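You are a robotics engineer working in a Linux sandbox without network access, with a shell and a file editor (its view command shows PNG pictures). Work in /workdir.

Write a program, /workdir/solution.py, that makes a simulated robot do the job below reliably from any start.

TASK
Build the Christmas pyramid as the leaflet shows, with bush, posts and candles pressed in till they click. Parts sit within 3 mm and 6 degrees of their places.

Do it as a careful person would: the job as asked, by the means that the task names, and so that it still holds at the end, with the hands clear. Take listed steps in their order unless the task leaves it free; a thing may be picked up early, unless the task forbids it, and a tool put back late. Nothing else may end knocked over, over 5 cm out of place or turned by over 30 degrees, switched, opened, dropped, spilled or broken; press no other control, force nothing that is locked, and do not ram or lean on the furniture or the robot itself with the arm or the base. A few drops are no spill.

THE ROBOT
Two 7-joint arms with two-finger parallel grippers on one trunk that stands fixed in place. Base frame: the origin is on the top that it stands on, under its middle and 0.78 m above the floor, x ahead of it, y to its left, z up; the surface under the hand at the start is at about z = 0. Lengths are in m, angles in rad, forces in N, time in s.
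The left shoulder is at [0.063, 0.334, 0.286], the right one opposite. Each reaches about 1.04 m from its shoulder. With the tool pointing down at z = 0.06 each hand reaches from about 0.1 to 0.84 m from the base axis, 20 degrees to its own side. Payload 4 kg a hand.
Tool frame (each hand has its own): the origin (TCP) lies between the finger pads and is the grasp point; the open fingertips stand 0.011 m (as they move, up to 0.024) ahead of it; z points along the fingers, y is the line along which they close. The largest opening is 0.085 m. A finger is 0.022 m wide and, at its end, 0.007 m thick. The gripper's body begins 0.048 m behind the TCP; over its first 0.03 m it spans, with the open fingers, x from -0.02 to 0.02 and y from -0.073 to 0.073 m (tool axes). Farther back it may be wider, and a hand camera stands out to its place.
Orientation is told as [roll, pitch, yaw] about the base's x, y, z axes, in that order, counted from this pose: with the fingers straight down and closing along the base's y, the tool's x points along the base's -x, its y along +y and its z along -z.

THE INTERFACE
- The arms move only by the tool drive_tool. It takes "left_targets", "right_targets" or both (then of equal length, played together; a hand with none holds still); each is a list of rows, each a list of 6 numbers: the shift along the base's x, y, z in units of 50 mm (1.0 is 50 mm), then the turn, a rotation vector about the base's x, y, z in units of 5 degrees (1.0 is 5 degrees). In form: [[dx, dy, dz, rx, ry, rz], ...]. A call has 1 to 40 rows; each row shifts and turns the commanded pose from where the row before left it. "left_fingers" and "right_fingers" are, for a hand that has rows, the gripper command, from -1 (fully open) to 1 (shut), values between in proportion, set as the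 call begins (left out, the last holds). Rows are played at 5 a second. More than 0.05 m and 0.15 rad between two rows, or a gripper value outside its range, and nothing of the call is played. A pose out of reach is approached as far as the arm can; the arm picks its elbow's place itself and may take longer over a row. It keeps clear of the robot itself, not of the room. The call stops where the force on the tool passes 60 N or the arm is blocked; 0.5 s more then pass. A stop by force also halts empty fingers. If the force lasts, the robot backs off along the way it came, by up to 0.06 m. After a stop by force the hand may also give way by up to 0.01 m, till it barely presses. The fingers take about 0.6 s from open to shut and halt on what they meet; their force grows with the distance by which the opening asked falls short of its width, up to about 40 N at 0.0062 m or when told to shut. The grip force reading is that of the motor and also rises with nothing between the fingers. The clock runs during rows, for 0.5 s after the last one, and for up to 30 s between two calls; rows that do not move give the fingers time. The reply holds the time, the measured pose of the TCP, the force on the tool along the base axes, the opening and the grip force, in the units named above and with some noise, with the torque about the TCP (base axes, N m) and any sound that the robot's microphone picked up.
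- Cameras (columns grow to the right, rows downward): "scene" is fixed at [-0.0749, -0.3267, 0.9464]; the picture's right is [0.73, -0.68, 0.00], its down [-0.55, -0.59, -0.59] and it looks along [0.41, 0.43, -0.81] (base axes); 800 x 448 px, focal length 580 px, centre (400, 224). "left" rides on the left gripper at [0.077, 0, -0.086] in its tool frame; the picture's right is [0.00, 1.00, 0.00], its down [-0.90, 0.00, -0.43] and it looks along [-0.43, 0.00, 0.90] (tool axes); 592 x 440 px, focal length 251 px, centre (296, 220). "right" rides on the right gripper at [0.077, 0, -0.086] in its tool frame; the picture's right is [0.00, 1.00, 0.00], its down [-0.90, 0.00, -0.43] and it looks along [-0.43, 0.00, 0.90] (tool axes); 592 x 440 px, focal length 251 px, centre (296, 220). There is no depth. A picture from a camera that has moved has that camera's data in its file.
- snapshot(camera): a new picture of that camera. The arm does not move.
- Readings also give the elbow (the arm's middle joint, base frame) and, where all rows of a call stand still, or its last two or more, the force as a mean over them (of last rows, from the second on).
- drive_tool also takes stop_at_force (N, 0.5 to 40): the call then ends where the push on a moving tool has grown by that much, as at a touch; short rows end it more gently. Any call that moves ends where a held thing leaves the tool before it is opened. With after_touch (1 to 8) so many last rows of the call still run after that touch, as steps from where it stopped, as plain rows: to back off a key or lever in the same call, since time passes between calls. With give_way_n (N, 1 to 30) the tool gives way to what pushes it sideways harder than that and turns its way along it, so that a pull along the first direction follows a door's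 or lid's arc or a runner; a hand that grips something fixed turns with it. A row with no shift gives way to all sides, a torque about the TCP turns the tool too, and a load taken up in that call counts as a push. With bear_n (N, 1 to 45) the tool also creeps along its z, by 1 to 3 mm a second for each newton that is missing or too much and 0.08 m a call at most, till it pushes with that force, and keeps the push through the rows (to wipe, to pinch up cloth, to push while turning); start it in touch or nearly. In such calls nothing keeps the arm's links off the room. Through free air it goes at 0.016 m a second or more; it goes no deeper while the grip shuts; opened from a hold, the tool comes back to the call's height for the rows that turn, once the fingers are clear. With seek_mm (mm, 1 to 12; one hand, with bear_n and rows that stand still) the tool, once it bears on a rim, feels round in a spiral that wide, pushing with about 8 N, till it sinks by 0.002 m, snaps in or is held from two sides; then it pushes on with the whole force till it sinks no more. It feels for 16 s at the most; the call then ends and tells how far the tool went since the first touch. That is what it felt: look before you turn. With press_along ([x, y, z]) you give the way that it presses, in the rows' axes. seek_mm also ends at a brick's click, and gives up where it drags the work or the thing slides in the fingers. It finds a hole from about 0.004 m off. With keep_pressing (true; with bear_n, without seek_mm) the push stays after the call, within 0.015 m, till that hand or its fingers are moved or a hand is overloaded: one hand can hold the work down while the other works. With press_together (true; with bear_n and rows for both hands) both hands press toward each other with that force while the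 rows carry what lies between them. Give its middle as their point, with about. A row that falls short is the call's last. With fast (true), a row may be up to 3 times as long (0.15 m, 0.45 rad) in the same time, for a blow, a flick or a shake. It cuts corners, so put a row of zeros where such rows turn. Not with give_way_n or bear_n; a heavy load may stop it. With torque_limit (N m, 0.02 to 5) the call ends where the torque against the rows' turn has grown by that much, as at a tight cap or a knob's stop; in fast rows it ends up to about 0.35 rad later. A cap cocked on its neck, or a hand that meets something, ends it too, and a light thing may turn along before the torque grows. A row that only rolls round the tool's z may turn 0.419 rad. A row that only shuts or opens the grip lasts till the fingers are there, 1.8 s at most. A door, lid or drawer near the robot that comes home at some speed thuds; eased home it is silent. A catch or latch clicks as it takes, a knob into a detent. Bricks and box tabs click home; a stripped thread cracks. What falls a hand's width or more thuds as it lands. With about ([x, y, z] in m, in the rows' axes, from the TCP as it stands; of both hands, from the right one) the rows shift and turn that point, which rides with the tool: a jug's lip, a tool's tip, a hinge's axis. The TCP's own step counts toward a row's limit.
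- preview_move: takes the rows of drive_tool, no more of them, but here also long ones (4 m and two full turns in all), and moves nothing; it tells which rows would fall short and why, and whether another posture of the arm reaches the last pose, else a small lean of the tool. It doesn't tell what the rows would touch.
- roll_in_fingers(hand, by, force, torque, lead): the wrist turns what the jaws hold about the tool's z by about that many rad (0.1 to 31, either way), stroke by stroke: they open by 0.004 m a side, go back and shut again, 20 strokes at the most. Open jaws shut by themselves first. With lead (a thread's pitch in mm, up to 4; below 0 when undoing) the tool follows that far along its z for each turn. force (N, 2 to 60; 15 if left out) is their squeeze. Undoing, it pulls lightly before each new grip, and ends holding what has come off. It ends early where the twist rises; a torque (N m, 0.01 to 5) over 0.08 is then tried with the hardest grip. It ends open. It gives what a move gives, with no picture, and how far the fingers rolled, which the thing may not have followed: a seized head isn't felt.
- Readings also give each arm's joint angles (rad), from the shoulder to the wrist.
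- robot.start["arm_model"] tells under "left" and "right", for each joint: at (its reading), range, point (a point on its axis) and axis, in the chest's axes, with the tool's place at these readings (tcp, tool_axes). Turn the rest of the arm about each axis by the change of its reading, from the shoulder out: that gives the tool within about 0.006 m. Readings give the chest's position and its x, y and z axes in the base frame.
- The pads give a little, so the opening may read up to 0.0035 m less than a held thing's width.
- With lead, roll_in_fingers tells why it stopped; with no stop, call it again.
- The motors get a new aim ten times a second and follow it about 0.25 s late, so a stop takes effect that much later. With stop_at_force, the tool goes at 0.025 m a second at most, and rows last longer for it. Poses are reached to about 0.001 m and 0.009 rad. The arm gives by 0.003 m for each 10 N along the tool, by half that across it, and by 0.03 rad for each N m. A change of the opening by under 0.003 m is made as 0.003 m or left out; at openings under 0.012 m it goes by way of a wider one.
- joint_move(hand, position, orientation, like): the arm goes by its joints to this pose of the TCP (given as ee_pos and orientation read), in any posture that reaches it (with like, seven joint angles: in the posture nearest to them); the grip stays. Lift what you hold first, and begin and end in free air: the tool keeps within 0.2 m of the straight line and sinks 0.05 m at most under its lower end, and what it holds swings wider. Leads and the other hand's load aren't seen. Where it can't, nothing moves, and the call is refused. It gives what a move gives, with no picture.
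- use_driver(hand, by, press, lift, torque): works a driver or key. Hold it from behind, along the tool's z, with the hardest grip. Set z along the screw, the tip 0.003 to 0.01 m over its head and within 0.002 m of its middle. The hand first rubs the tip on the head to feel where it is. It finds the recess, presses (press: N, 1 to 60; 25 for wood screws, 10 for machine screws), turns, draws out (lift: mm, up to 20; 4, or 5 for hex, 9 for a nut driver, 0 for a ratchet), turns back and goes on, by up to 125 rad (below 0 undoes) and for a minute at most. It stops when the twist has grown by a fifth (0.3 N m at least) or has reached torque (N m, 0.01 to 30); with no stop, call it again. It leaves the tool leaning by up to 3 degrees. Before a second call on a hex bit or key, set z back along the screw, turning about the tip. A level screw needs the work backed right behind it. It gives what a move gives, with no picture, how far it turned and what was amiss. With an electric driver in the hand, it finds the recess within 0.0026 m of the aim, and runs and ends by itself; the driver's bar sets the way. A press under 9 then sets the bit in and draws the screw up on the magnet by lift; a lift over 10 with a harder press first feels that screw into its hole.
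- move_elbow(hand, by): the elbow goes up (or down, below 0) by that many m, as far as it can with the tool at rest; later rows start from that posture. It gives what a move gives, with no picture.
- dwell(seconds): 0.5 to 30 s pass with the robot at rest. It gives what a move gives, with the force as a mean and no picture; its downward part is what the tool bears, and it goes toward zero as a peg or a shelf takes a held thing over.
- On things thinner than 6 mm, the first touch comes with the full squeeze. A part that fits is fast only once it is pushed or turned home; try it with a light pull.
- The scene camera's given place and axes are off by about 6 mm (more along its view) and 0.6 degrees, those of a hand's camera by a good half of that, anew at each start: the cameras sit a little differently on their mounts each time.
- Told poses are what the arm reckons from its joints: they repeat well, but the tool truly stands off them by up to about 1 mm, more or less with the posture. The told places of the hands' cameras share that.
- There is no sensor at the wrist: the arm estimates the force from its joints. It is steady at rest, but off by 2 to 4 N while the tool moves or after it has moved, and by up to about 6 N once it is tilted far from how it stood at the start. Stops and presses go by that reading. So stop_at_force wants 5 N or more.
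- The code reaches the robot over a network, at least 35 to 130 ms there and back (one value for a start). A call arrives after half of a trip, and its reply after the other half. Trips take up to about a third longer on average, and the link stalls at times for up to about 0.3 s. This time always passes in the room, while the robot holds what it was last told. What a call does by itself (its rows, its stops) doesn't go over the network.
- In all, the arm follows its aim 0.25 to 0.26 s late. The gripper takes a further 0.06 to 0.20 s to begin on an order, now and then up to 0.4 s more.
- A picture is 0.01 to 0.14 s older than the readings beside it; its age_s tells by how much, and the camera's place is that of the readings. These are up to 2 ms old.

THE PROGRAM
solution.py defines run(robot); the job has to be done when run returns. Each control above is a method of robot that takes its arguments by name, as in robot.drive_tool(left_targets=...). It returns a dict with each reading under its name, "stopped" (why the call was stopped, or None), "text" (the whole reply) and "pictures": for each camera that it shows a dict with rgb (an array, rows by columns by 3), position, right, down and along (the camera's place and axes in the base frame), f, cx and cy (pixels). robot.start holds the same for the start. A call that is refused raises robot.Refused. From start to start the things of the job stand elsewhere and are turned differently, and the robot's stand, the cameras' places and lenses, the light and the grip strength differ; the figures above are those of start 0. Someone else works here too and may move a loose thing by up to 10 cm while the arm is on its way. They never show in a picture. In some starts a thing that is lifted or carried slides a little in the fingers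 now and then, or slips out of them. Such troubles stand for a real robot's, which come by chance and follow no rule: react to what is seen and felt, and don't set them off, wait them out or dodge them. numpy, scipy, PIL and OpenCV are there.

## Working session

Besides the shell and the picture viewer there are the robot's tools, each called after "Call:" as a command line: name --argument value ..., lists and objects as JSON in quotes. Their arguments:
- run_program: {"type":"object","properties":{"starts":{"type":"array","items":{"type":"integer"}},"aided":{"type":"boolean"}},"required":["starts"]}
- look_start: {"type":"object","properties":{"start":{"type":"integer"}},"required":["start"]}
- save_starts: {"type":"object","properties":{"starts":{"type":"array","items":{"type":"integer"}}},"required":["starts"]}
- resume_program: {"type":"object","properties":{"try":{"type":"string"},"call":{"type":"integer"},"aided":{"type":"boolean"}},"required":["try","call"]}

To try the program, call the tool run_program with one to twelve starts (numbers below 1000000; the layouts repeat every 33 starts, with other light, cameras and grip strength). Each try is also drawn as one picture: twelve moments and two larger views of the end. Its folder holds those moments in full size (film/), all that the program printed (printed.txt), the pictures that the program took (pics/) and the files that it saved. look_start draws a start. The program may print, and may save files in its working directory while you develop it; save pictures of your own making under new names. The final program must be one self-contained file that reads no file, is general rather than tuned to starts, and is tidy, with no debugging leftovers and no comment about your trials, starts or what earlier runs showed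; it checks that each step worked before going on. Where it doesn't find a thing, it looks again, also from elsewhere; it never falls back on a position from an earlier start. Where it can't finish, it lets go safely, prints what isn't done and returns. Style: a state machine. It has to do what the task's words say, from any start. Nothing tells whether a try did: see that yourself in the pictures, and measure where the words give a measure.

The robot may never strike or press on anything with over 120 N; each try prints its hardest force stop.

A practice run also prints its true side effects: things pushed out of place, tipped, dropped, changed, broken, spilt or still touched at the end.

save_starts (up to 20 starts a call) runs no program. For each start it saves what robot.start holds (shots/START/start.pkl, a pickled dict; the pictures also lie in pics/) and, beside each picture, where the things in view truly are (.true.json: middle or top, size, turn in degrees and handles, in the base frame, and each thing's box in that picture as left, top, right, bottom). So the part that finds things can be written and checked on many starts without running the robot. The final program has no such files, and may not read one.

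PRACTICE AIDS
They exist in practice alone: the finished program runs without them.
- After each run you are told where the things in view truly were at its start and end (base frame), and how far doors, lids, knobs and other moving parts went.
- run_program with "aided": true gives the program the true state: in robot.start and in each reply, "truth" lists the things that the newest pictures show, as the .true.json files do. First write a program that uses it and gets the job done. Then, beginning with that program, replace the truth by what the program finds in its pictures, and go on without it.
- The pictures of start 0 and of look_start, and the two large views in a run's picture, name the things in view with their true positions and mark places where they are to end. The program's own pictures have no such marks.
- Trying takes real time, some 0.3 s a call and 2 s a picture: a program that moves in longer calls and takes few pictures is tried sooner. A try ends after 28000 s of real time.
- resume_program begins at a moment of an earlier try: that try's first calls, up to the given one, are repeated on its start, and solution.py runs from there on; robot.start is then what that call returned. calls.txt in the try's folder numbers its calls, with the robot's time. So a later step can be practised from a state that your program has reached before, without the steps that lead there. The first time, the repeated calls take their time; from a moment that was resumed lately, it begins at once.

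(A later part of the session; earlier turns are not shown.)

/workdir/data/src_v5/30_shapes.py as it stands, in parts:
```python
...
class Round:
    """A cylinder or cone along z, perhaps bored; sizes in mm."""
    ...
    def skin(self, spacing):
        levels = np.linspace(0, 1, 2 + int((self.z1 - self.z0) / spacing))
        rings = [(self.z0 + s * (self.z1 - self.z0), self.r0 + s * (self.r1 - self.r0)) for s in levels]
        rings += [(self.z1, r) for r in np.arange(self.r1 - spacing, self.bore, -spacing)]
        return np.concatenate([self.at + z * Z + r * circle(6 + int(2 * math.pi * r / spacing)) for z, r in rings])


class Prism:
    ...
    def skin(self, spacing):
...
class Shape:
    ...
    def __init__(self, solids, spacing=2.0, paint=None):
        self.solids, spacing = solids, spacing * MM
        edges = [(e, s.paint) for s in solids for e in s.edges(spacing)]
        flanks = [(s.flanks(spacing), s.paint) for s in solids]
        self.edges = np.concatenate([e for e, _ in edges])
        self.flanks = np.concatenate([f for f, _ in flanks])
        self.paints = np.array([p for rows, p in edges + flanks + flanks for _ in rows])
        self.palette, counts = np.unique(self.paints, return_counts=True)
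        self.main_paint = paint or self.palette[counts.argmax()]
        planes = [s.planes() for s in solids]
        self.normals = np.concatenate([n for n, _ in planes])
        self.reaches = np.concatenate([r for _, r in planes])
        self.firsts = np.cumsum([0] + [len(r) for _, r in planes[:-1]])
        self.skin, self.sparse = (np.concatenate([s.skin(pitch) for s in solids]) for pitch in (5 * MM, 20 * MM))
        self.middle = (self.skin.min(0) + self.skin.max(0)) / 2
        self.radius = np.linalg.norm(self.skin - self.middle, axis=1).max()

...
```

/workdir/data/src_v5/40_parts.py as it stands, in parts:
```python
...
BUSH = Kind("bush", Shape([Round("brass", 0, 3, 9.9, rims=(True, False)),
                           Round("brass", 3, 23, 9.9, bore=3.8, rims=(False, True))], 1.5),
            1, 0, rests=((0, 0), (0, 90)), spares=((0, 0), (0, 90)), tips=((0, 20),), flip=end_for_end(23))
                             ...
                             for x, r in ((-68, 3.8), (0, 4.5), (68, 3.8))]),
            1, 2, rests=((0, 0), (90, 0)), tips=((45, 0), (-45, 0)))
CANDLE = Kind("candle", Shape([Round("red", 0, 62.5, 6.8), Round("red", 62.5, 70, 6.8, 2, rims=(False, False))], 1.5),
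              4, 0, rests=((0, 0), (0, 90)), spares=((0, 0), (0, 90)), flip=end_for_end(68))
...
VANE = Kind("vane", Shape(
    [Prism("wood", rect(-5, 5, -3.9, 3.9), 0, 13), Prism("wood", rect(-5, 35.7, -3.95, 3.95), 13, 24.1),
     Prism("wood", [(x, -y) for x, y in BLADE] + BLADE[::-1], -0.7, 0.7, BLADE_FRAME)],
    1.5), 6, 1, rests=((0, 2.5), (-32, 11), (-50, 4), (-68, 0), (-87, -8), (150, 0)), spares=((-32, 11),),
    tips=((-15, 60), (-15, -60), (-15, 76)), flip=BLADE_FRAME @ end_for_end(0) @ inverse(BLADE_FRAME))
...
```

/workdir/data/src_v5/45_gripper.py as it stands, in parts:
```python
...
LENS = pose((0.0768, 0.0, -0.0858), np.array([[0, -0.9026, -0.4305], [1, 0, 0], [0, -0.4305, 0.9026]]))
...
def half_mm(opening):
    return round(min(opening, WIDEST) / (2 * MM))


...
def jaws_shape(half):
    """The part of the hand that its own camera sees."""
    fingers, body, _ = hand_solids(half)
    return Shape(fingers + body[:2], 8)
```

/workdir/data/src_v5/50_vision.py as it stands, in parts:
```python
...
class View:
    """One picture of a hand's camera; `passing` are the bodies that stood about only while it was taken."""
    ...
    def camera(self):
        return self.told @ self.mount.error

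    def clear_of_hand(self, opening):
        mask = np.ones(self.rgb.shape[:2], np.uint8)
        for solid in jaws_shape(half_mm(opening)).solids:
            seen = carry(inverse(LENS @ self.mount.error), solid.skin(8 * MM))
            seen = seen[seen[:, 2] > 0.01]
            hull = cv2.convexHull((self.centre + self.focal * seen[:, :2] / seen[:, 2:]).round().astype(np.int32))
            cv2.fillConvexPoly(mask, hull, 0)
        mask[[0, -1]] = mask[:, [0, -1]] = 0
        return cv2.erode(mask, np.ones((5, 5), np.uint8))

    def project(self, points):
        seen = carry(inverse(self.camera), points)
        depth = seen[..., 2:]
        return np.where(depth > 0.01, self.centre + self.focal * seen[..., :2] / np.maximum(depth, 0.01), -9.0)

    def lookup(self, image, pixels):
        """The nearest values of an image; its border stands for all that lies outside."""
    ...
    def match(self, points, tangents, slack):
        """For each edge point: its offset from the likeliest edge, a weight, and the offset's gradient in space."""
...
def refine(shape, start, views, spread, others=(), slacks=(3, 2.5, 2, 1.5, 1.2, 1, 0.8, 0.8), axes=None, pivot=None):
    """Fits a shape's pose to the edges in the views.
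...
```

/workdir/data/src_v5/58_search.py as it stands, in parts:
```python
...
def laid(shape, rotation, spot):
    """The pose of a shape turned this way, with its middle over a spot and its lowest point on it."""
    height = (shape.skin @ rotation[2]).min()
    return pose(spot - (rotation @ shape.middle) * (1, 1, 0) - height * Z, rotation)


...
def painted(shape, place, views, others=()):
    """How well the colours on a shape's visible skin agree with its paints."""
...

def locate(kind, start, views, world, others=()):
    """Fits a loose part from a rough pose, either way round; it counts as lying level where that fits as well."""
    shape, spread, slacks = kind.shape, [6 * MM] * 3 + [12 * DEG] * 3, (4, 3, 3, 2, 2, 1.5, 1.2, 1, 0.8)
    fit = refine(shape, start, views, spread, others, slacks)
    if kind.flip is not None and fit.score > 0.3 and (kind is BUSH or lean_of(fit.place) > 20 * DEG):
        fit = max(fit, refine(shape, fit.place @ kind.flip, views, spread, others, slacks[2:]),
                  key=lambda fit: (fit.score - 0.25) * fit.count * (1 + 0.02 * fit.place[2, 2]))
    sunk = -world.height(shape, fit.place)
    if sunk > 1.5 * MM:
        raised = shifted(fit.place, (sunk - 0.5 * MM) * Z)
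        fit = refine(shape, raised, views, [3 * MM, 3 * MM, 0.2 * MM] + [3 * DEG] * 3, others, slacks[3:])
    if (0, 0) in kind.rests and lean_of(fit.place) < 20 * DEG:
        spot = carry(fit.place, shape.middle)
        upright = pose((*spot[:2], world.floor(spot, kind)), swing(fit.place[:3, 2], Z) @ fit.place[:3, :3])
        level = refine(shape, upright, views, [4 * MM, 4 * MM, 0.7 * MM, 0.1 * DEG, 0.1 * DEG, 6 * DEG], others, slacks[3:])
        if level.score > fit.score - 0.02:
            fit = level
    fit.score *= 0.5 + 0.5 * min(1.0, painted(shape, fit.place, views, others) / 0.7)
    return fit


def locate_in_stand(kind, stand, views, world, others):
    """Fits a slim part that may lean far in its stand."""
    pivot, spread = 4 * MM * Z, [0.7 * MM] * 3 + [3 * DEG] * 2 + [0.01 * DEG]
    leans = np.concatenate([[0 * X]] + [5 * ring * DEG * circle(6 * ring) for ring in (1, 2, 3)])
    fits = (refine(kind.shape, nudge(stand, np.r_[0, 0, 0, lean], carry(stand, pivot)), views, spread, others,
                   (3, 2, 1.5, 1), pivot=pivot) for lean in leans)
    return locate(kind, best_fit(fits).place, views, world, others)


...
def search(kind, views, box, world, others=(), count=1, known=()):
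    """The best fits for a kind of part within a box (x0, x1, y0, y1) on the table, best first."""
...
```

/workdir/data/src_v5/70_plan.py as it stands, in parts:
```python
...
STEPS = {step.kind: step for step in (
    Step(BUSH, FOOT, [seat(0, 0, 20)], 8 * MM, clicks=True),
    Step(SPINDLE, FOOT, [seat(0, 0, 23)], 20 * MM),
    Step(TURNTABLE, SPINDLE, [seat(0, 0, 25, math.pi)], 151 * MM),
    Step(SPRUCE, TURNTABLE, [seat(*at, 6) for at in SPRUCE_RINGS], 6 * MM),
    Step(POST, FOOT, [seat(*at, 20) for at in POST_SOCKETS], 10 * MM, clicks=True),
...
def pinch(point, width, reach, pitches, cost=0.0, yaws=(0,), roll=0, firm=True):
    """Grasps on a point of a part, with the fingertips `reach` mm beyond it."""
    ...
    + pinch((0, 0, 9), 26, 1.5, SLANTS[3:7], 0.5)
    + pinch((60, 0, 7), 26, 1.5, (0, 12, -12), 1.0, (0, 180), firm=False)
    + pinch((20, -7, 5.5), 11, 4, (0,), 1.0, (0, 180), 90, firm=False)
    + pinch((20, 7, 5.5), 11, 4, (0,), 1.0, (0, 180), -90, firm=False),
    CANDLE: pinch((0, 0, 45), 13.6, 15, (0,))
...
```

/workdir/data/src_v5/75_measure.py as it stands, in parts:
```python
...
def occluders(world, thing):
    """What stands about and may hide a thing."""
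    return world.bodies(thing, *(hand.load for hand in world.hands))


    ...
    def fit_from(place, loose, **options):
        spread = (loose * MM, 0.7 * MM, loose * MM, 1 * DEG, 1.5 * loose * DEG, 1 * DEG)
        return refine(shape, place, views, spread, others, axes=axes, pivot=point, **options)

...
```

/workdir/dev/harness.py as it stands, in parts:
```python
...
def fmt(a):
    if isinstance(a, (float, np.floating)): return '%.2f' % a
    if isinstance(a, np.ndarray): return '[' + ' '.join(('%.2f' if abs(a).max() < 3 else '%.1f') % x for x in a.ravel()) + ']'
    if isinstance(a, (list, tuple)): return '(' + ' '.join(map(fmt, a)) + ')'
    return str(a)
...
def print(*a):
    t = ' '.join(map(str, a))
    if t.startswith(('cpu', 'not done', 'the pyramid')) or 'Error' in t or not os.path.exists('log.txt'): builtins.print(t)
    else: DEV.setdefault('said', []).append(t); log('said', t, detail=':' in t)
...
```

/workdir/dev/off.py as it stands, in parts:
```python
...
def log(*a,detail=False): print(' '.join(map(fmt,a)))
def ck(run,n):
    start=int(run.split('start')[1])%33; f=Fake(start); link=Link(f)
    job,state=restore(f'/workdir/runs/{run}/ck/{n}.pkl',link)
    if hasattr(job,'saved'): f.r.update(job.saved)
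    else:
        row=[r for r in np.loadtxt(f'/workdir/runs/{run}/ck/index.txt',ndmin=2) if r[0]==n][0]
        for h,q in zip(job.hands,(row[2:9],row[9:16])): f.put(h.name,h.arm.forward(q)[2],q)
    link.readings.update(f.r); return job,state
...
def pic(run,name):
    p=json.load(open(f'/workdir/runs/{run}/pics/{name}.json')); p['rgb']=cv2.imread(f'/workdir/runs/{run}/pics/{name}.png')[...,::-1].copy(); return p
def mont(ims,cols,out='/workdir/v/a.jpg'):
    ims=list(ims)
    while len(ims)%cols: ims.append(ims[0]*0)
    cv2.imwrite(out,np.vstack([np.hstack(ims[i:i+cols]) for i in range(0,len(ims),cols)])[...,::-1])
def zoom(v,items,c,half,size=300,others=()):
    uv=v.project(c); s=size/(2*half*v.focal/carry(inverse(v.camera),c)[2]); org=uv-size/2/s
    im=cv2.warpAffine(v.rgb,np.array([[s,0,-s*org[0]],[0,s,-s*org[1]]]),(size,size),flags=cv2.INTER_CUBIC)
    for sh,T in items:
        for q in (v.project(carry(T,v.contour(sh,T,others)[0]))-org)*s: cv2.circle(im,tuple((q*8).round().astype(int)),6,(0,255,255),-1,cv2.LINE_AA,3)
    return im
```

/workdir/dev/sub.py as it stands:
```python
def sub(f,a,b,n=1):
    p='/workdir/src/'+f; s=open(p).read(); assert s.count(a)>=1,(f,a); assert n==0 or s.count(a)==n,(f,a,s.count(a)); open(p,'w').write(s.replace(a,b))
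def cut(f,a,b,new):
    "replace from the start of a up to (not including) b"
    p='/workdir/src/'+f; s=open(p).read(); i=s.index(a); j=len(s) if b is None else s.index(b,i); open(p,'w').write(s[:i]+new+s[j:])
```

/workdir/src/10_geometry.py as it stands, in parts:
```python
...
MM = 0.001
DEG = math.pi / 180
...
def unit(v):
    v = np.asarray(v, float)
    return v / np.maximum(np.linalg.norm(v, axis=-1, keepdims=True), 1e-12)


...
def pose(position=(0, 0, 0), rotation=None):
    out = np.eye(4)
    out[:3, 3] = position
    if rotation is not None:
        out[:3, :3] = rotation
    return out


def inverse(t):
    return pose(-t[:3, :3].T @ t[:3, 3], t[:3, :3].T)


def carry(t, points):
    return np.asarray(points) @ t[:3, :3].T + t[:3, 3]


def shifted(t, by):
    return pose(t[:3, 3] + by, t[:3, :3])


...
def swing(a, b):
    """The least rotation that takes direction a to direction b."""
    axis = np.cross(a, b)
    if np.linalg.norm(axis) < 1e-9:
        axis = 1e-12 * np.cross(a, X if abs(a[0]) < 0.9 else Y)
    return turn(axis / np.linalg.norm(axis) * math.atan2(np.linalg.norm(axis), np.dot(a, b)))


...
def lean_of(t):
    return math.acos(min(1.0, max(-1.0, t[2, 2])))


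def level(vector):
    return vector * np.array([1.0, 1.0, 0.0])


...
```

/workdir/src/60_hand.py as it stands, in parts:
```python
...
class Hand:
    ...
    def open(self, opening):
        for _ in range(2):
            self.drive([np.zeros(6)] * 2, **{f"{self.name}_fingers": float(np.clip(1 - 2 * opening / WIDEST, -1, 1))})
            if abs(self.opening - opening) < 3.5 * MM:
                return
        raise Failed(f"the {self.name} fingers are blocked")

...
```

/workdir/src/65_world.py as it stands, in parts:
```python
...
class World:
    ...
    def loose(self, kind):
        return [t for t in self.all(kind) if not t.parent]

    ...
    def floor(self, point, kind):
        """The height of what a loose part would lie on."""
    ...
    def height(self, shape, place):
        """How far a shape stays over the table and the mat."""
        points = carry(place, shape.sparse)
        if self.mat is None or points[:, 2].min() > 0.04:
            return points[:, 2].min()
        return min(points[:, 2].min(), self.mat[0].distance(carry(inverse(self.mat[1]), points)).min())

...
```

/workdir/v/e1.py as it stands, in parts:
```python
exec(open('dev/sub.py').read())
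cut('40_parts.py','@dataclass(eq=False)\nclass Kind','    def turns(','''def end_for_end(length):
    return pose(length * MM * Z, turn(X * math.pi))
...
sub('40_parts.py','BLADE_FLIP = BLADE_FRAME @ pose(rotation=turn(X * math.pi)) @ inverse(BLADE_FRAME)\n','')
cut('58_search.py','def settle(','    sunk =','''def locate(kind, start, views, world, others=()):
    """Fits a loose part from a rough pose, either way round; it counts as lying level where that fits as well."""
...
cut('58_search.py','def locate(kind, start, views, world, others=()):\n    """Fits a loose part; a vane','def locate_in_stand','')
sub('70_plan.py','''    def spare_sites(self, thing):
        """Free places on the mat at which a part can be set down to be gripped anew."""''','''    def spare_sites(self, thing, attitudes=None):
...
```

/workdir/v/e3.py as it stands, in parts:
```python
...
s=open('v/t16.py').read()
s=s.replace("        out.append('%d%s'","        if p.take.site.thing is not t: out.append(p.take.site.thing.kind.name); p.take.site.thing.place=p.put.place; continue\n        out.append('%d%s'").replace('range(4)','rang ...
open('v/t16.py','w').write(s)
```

```bash
cd /workdir; cat > v/p2.py <<'EOF'
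import sys; sys.path.insert(0,'dev')
from sub import *
sub('40_parts.py','Round("red", 0, 62.5, 6.8), Round("red", 62.5, 70, 6.8, 2, rims=(False, False))], 1.5),','''Round("red", 0, 62.5, 6.8, rims=(True, False)),
                               Round("red", 62.5, 70, 6.8, 2, rims=(False, False))], 1.5),''')
sub('40_parts.py','rests=((0, 0), (90, 0)), tips=((45, 0), (-45, 0)))','rests=((0, 0), (0, 9)))')
sub('70_plan.py','''1.0, (0, 180), firm=False)
    + pinch((20, -7, 5.5), 11, 4, (0,), 1.0, (0, 180), 90, firm=False)
    + pinch((20, 7, 5.5), 11, 4, (0,), 1.0, (0, 180), -90, firm=False),''','1.0, (0, 180), firm=False),')
sub('30_shapes.py','''        self.middle = (self''','''        self.hulls = [s.skin(8 * MM) for s in solids]
        self.middle = (self''')
cut('50_vision.py','    def clear_of_hand(','    def project(','''    def clear_of_hand(self, opening):
        mask = 1 - self.silhouette(jaws_shape(half_mm(opening)), self.told @ inverse(LENS))
        mask[[0, -1]] = mask[:, [0, -1]] = 0
        return cv2.erode(mask, np.ones((5, 5), np.uint8))

    def silhouette(self, shape, place):
        mask = np.zeros(self.rgb.shape[:2], np.uint8)
        for hull in shape.hulls:
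            seen = carry(inverse(self.camera) @ place, hull)
            seen = seen[seen[:, 2] > 0.01]
            if len(seen):
                pixels = (self.centre + self.focal * seen[:, :2] / seen[:, 2:]).round().astype(np.int32)
                cv2.fillConvexPoly(mask, cv2.convexHull(pixels), 1)
        return mask

''')
cut('58_search.py','def locate(kind','def locate_in_stand','''def filling(shape, view, near):
    """A measure for poses near this one: the area in square mm by which its paints outweigh others in a shape's silhouette."""
    area = (np.linalg.norm(carry(near, shape.middle) - view.camera[:3, 3]) / view.focal / MM) ** 2
    likeness = np.max([view.likeness(paint, view.rgb) for paint in shape.palette], 0)
    votes = (2 * likeness - 1) * view.free * area
    return lambda place: float(votes[view.silhouette(shape, place) > 0].sum())


def either_way(kind, fit, views, fit_from):
    """Turns a fit end for end if the views speak clearly for that."""
    fillings = [filling(kind.shape, view, fit.place) for view in views]

    def filled(place):
        return sum(measure(place) for measure in fillings)

    def merit(fit):
        return (fit.score - 0.25) * fit.count + filled(fit.place) / 10

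    slides = [pose(z * MM * Z) for z in ((0,) if kind.folds or kind is BUSH else range(-9, 10))]
    kept, flipped = (fit_from(max((place @ slide for slide in slides), key=filled)) for place in (fit.place, fit.place @ kind.flip))
    kept = max(fit, kept, key=merit)
    log('flip?', kind.name, len(views), merit(flipped) - merit(kept), (filled(flipped.place) - filled(kept.place)) / 10, detail=True)  #dev
    return flipped if merit(flipped) > merit(kept) + 4 else kept


def settled(kind, place, world):
    """The pose in which a part would rest on a level top, if it leans nearly like that."""
    lean = min((pitch * DEG for _, pitch in kind.rests), key=lambda lean: abs(lean - lean_of(place)))
    if kind is VANE or abs(lean - lean_of(place)) > 20 * DEG:
        return None
    axis, spot = math.cos(lean) * Z + math.sin(lean) * unit(level(place[:3, 2])), level(carry(place, kind.shape.middle))
    return laid(kind.shape, swing(place[:3, 2], axis) @ place[:3, :3], spot + world.floor(spot, kind) * Z)


def locate(kind, start, views, world, others=(), flips=True):
    """Fits a loose part from a rough pose; it counts as resting on a level top where that fits as well."""
    shape, spread, slacks = kind.shape, [6 * MM] * 3 + [12 * DEG] * 3, (4, 3, 3, 2, 2, 1.5, 1.2, 1, 0.8)
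    fit = refine(shape, start, views, spread, others, slacks)
    sunk = -world.height(shape, fit.place)
    if sunk > 1.5 * MM:
        raised = shifted(fit.place, (sunk - 0.5 * MM) * Z)
        fit = refine(shape, raised, views, [3 * MM, 3 * MM, 0.2 * MM] + [3 * DEG] * 3, others, slacks[3:])
    rest = settled(kind, fit.place, world)
    if rest is not None:
        tilt = 0.1 * DEG + 0.01 * lean_of(rest)
        calm = [4 * MM, 4 * MM, 0.7 * MM, tilt, tilt, 6 * DEG]
        resting = refine(shape, rest, views, calm, others, slacks[3:])
        if resting.score > fit.score - 0.02:
            fit, spread = resting, calm
    if flips and kind.flip is not None and fit.score > 0.35 and lean_of(fit.place) > 20 * DEG * (kind is not BUSH):
        fit = either_way(kind, fit, views, lambda place: refine(shape, place, views, spread, others, slacks[4:]))
    fit.score *= (0.5 + 0.5 * min(1.0, painted(shape, fit.place, views, others) / 0.7)) * min(1.0, fit.count / 50)
    return fit


''')
EOF
python3 v/p2.py; ./build.sh dev; cat > v/t19.py <<'EOF'
exec(open('/workdir/dev/off.py').read())
import re,glob
ims=[]
def views_of(run,job,calls):
    names=sorted(glob.glob(f'/workdir/runs/{run}/pics/*.json'),key=lambda n:int(os.path.basename(n).split('_')[0]))
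    names=[os.path.basename(n)[:-5] for n in names]
    return names
for run in ('020_start6','020_start24','020_start27'):
    print(views_of(run,None,None)[-5:], open(f'/workdir/runs/{run}/calls.txt').read().count('snapshot'))
EOF
python3 v/t19.py
```

```text
2590 solution.py
['2284_right', '2286_right', '2288_right', '2291_right', '2293_right'] 297
['1232_left', '1234_left', '1236_left', '1238_left', '1240_left'] 229
['902_left', '904_left', '906_left', '908_left', '910_left'] 232
```

```bash
cd /workdir; cat > v/t19.py <<'EOF'
exec(open('/workdir/dev/off.py').read())
import re,glob
def log(*a,detail=False):
    if a[0]=='flip?': LAST.append(a[3:])
ims=[]
for run in sorted(os.path.basename(p) for p in glob.glob('/workdir/runs/020_*')):
    L=open(f'/workdir/runs/{run}/log.txt').read().split('\n')
    cks=sorted(int(os.path.basename(p)[:-4]) for p in glob.glob(f'/workdir/runs/{run}/ck/*.pkl'))
    plan=None; groups=[]
    for l in L:
        m=re.match(r'(\d+)/\d+ ~?(\w+) ?(\w+)?',l)
        if not m: continue
        n,w,k=int(m[1]),m[2],m[3]
        if w=='PLAN':
            t=re.search(r'take \(([-\d ]+)\)',l); plan=(n,k,np.array(t[1].split(),float)[:3]/1000); groups.append([plan,[]])
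        if w=='close' and plan: groups[-1][1].append(n)
    done=0
    for (n,k,at),calls in groups:
        if k not in ('candle','post','bush') or not calls or at[2]>0.055 or n not in cks or done>7: continue
        job,st=ck(run,n); kind=[q for q in STEPS if q.name==k][0]
        if not job.world.loose(kind): continue
        part=min(job.world.loose(kind),key=lambda t:np.linalg.norm(t.middle-at))
        if lean_of(part.place)<0.5: continue
        done+=1
        views=[]
        for c in calls:
            f=glob.glob(f'/workdir/runs/{run}/pics/{c:03d}_*.json')[0]; name=os.path.basename(f)[:-5]
            views.append(View(pic(run,name),job.hands[name.endswith('right')].mount,0.03))
        out=[]; others=occluders(job.world,part); t0=time.time()
        for vs in ([views[:1],views] if len(views)>1 else [views]):
            LAST=[]; fits=[locate(kind,s,vs,job.world,others) for s in (part.place,part.place@kind.flip)]
            out.append(('same' if fits[0].place[:3,2]@fits[1].place[:3,2]>0 else 'DIFF',LAST,fits[0].score))
        builtins.print(run[4:],n,k,fmt(out),'%.1fs'%(time.time()-t0))
        im=zoom(views[0],[(kind.shape,fits[0].place)],carry(fits[0].place,kind.shape.middle),max(.03,kind.shape.radius*1.2),225).copy(); cv2.putText(im,run[4:]+':%d'%n,(2,12),0,.45,(255,255,0)); ims.append(im)
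mont(ims,8)
EOF
python3 v/t19.py
```

```text
Traceback (most recent call last):
  File "/workdir/v/t19.py", line 27, in <module>
    f=glob.glob(f'/workdir/runs/{run}/pics/{c:03d}_*.json')[0]; name=os.path.basename(f)[:-5]
      ~~~~~~~~~~~~~~~~~~~~~~~~~~~~~~~~~~~~~~~~~~~~~~~~~~~~~^^^
IndexError: list index out of range
```

View /workdir/v/a.jpg

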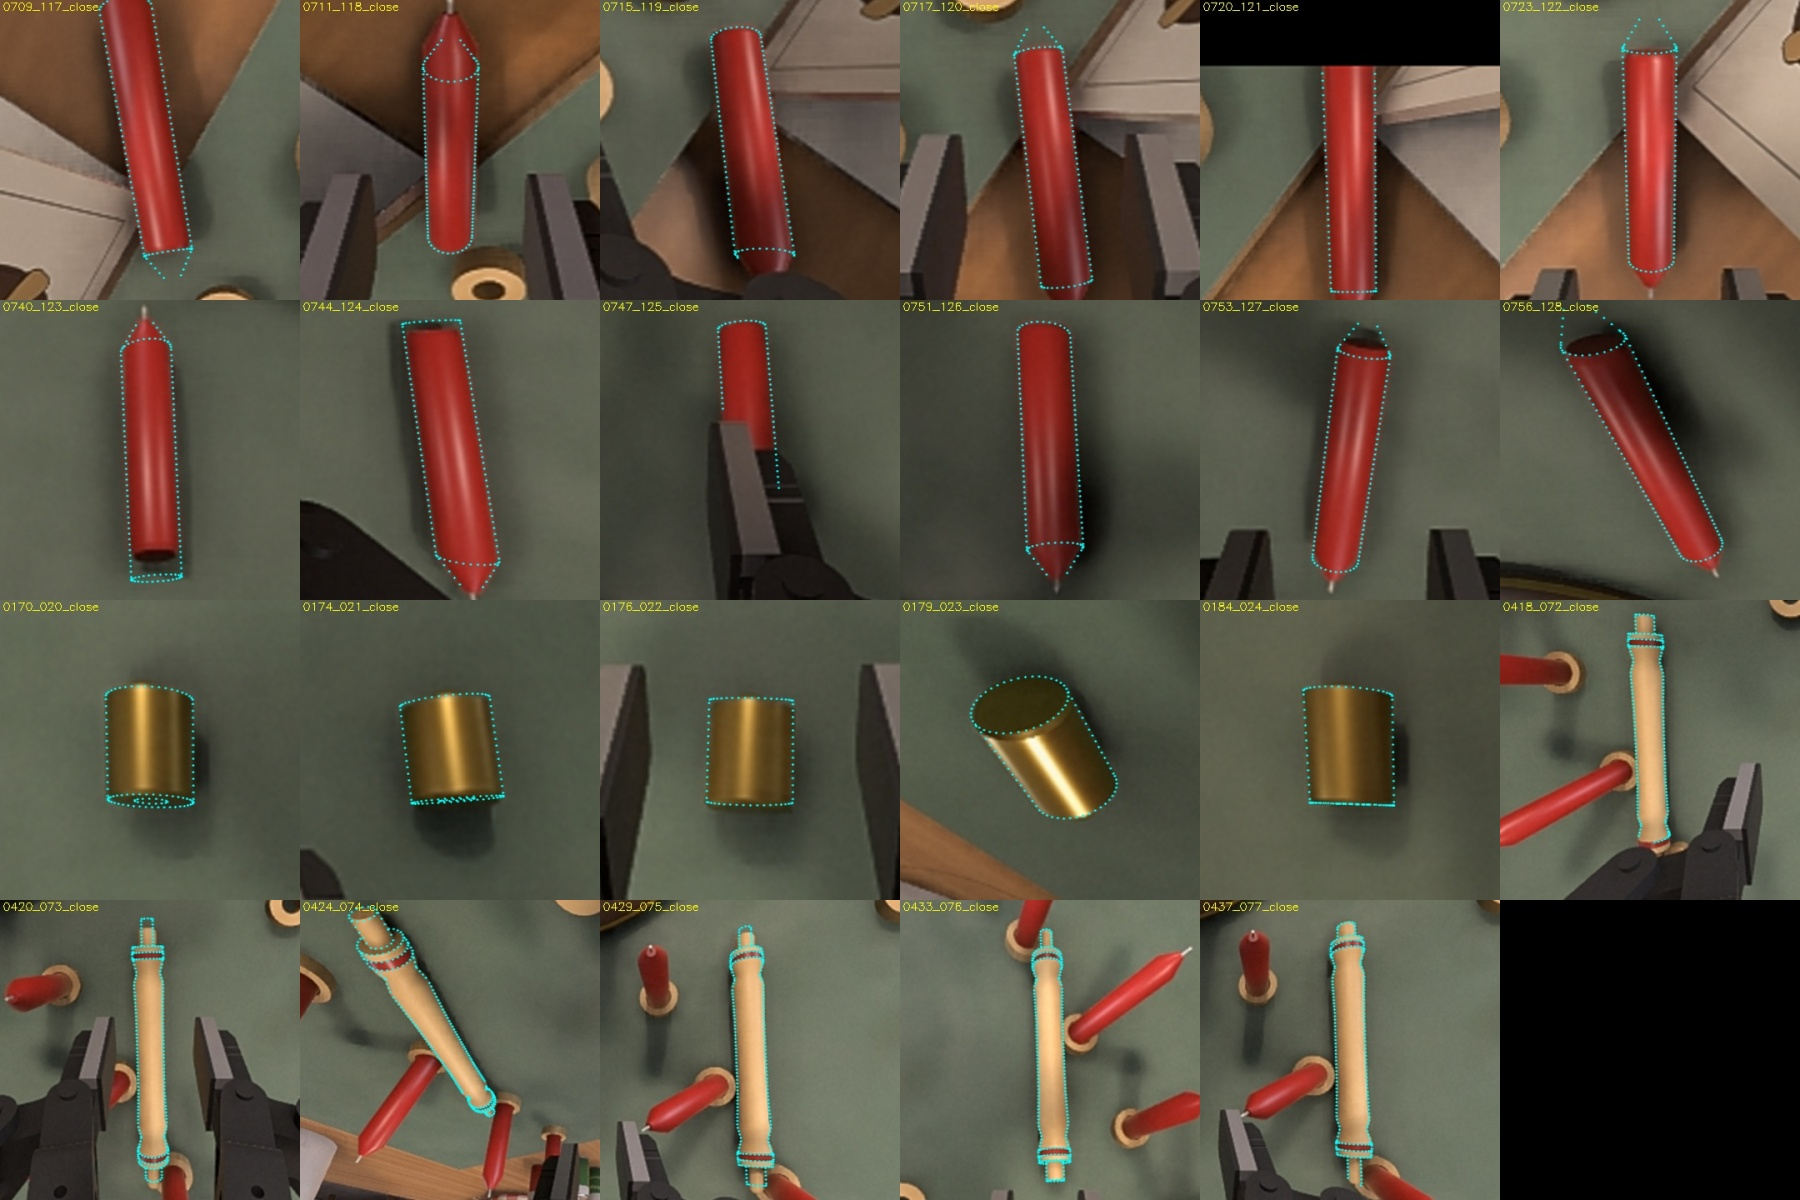

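```bash
cd /workdir; python3 - <<'EOF'
s=open('dev/off.py').read()
s+='''
def pic_names(run):
    "call number -> picture name"
    import glob
    names=sorted((os.path.basename(n)[:-5] for n in glob.glob(f'/workdir/runs/{run}/pics/*.json')),key=lambda n:int(n.split('_')[0]))[3:]
    snaps=[int(l.split()[0]) for l in open(f'/workdir/runs/{run}/calls.txt') if 'snapshot' in l]
    return dict(zip(snaps,names)) if len(snaps)==len(names) else {}
'''
open('dev/off.py','w').write(s)
s=open('v/t19.py').read()
s=s.replace("""f=glob.glob(f'/workdir/runs/{run}/pics/{c:03d}_*.json')[0]; name=os.path.basename(f)[:-5]""","name=NAMES[min(NAMES,key=lambda k:abs(k-c))]")
s=s.replace("    plan=None; groups=[]","    plan=None; groups=[]; NAMES=pic_names(run)\n    if not NAMES: builtins.print(run,'no pics'); continue")
open('v/t19.py','w').write(s)
EOF
python3 v/t19.py
```

```text
start1 661 candle ((same ((-30.34 -8.53) (8.40 1.55)) 0.94) (same ((-50.33 -15.12) (49.67 13.47)) 0.85)) 0.3s
start1 670 candle ((same ((6.31 0.44) (-26.88 -7.60)) 0.81) (same ((50.70 16.08) (-48.70 -13.34)) 0.82)) 0.3s
start1 740 candle ((same ((-30.79 -9.33) (11.35 5.17)) 0.94) (same ((-48.64 -13.00) (47.46 11.51)) 0.88)) 0.3s
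start1 761 candle ((same ((-20.20 -4.34) (26.94 6.99)) 0.94) (same ((-39.59 -8.37) (42.09 11.04)) 0.94)) 0.3s
start24 75 bush ((DIFF ((2.38 0.56) (-4.56 -0.52)) 0.39) (DIFF ((3.09 -0.64) (-4.77 0.00)) 0.62)) 0.2s
start24 121 bush ((DIFF ((-3.39 -0.22) (1.79 0.94)) 0.71)) 0.1s
start24 124 bush ((same ((-7.85 0.06) (6.70 -1.09)) 0.82) (DIFF ((-8.78 0.24) (3.20 -0.14)) 0.71)) 0.2s
start24 131 bush ((DIFF ((2.43 -0.00) (-2.87 1.38)) 0.58) (same ((-5.08 -0.99) (4.28 0.02)) 0.66)) 0.2s
start24 139 bush ((DIFF ((3.13 0.19) (-1.55 -0.19)) 0.65)) 0.1s
start24 142 bush ((DIFF ((0.02 0.53) (0.43 -0.34)) 0.80)) 0.1s
start24 146 bush ((DIFF ((1.74 -0.22) (-3.99 -0.08)) 0.70)) 0.1s
start24 152 bush ((same ((6.53 -0.28) (-6.62 0.28)) 0.79)) 0.1s
start27 395 post ((DIFF ((-10.33 -2.16) (-4.70 0.70)) 0.77)) 0.1s
start27 401 post ((DIFF ((-24.13 -4.97)) 0.21)) 0.1s
start27 420 post ((same ((38.00 21.83) (-31.79 -18.38)) 0.68)) 0.2s
start27 424 post ((same ((-50.98 -8.93) (39.29 12.12)) 0.76)) 0.2s
start27 429 post ((same ((35.55 7.95) (-46.34 -4.98)) 0.79)) 0.2s
start27 433 post ((same ((-54.68 -6.68) (40.60 12.22)) 0.78) (same ((-94.83 -12.58) (70.36 16.72)) 0.76)) 0.5s
start27 644 candle ((DIFF ((-0.62 -0.71) (-2.12 1.71)) 0.19)) 0.1s
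start27 680 candle ((same ((11.66 6.57) (-10.55 -5.05)) 0.65)) 0.1s
start6 401 post ((same ((-23.59 -5.57) (23.49 5.95)) 0.75)) 0.2s
start6 415 post ((same ((37.58 12.83) (-34.83 -11.71)) 0.75)) 0.2s
start6 419 post ((same ((42.84 11.99) (-56.91 -8.77)) 0.77)) 0.2s
start6 424 post ((same ((-17.00 -3.42) (16.48 3.70)) 0.75) (same ((-45.72 -7.36) (42.76 7.14)) 0.72)) 0.5s
start6 650 candle ((same ((6.16 4.52) (-0.56 -0.56)) 0.44)) 0.1s
start6 653 candle ((same ((-14.45 -3.99) (10.98 1.32)) 0.94) (same ((-28.26 -9.07) (29.39 7.39)) 0.88)) 0.2s
start6 674 candle ((same ((-21.37 -4.72) (21.72 4.66)) 0.95) (same ((-44.81 -12.55) (43.46 11.82)) 0.92)) 0.2s
start6 704 candle ((same ((15.29 7.89) (-27.45 -7.24)) 0.81) (DIFF ((-36.82 -8.95)) 0.33)) 0.2s
```

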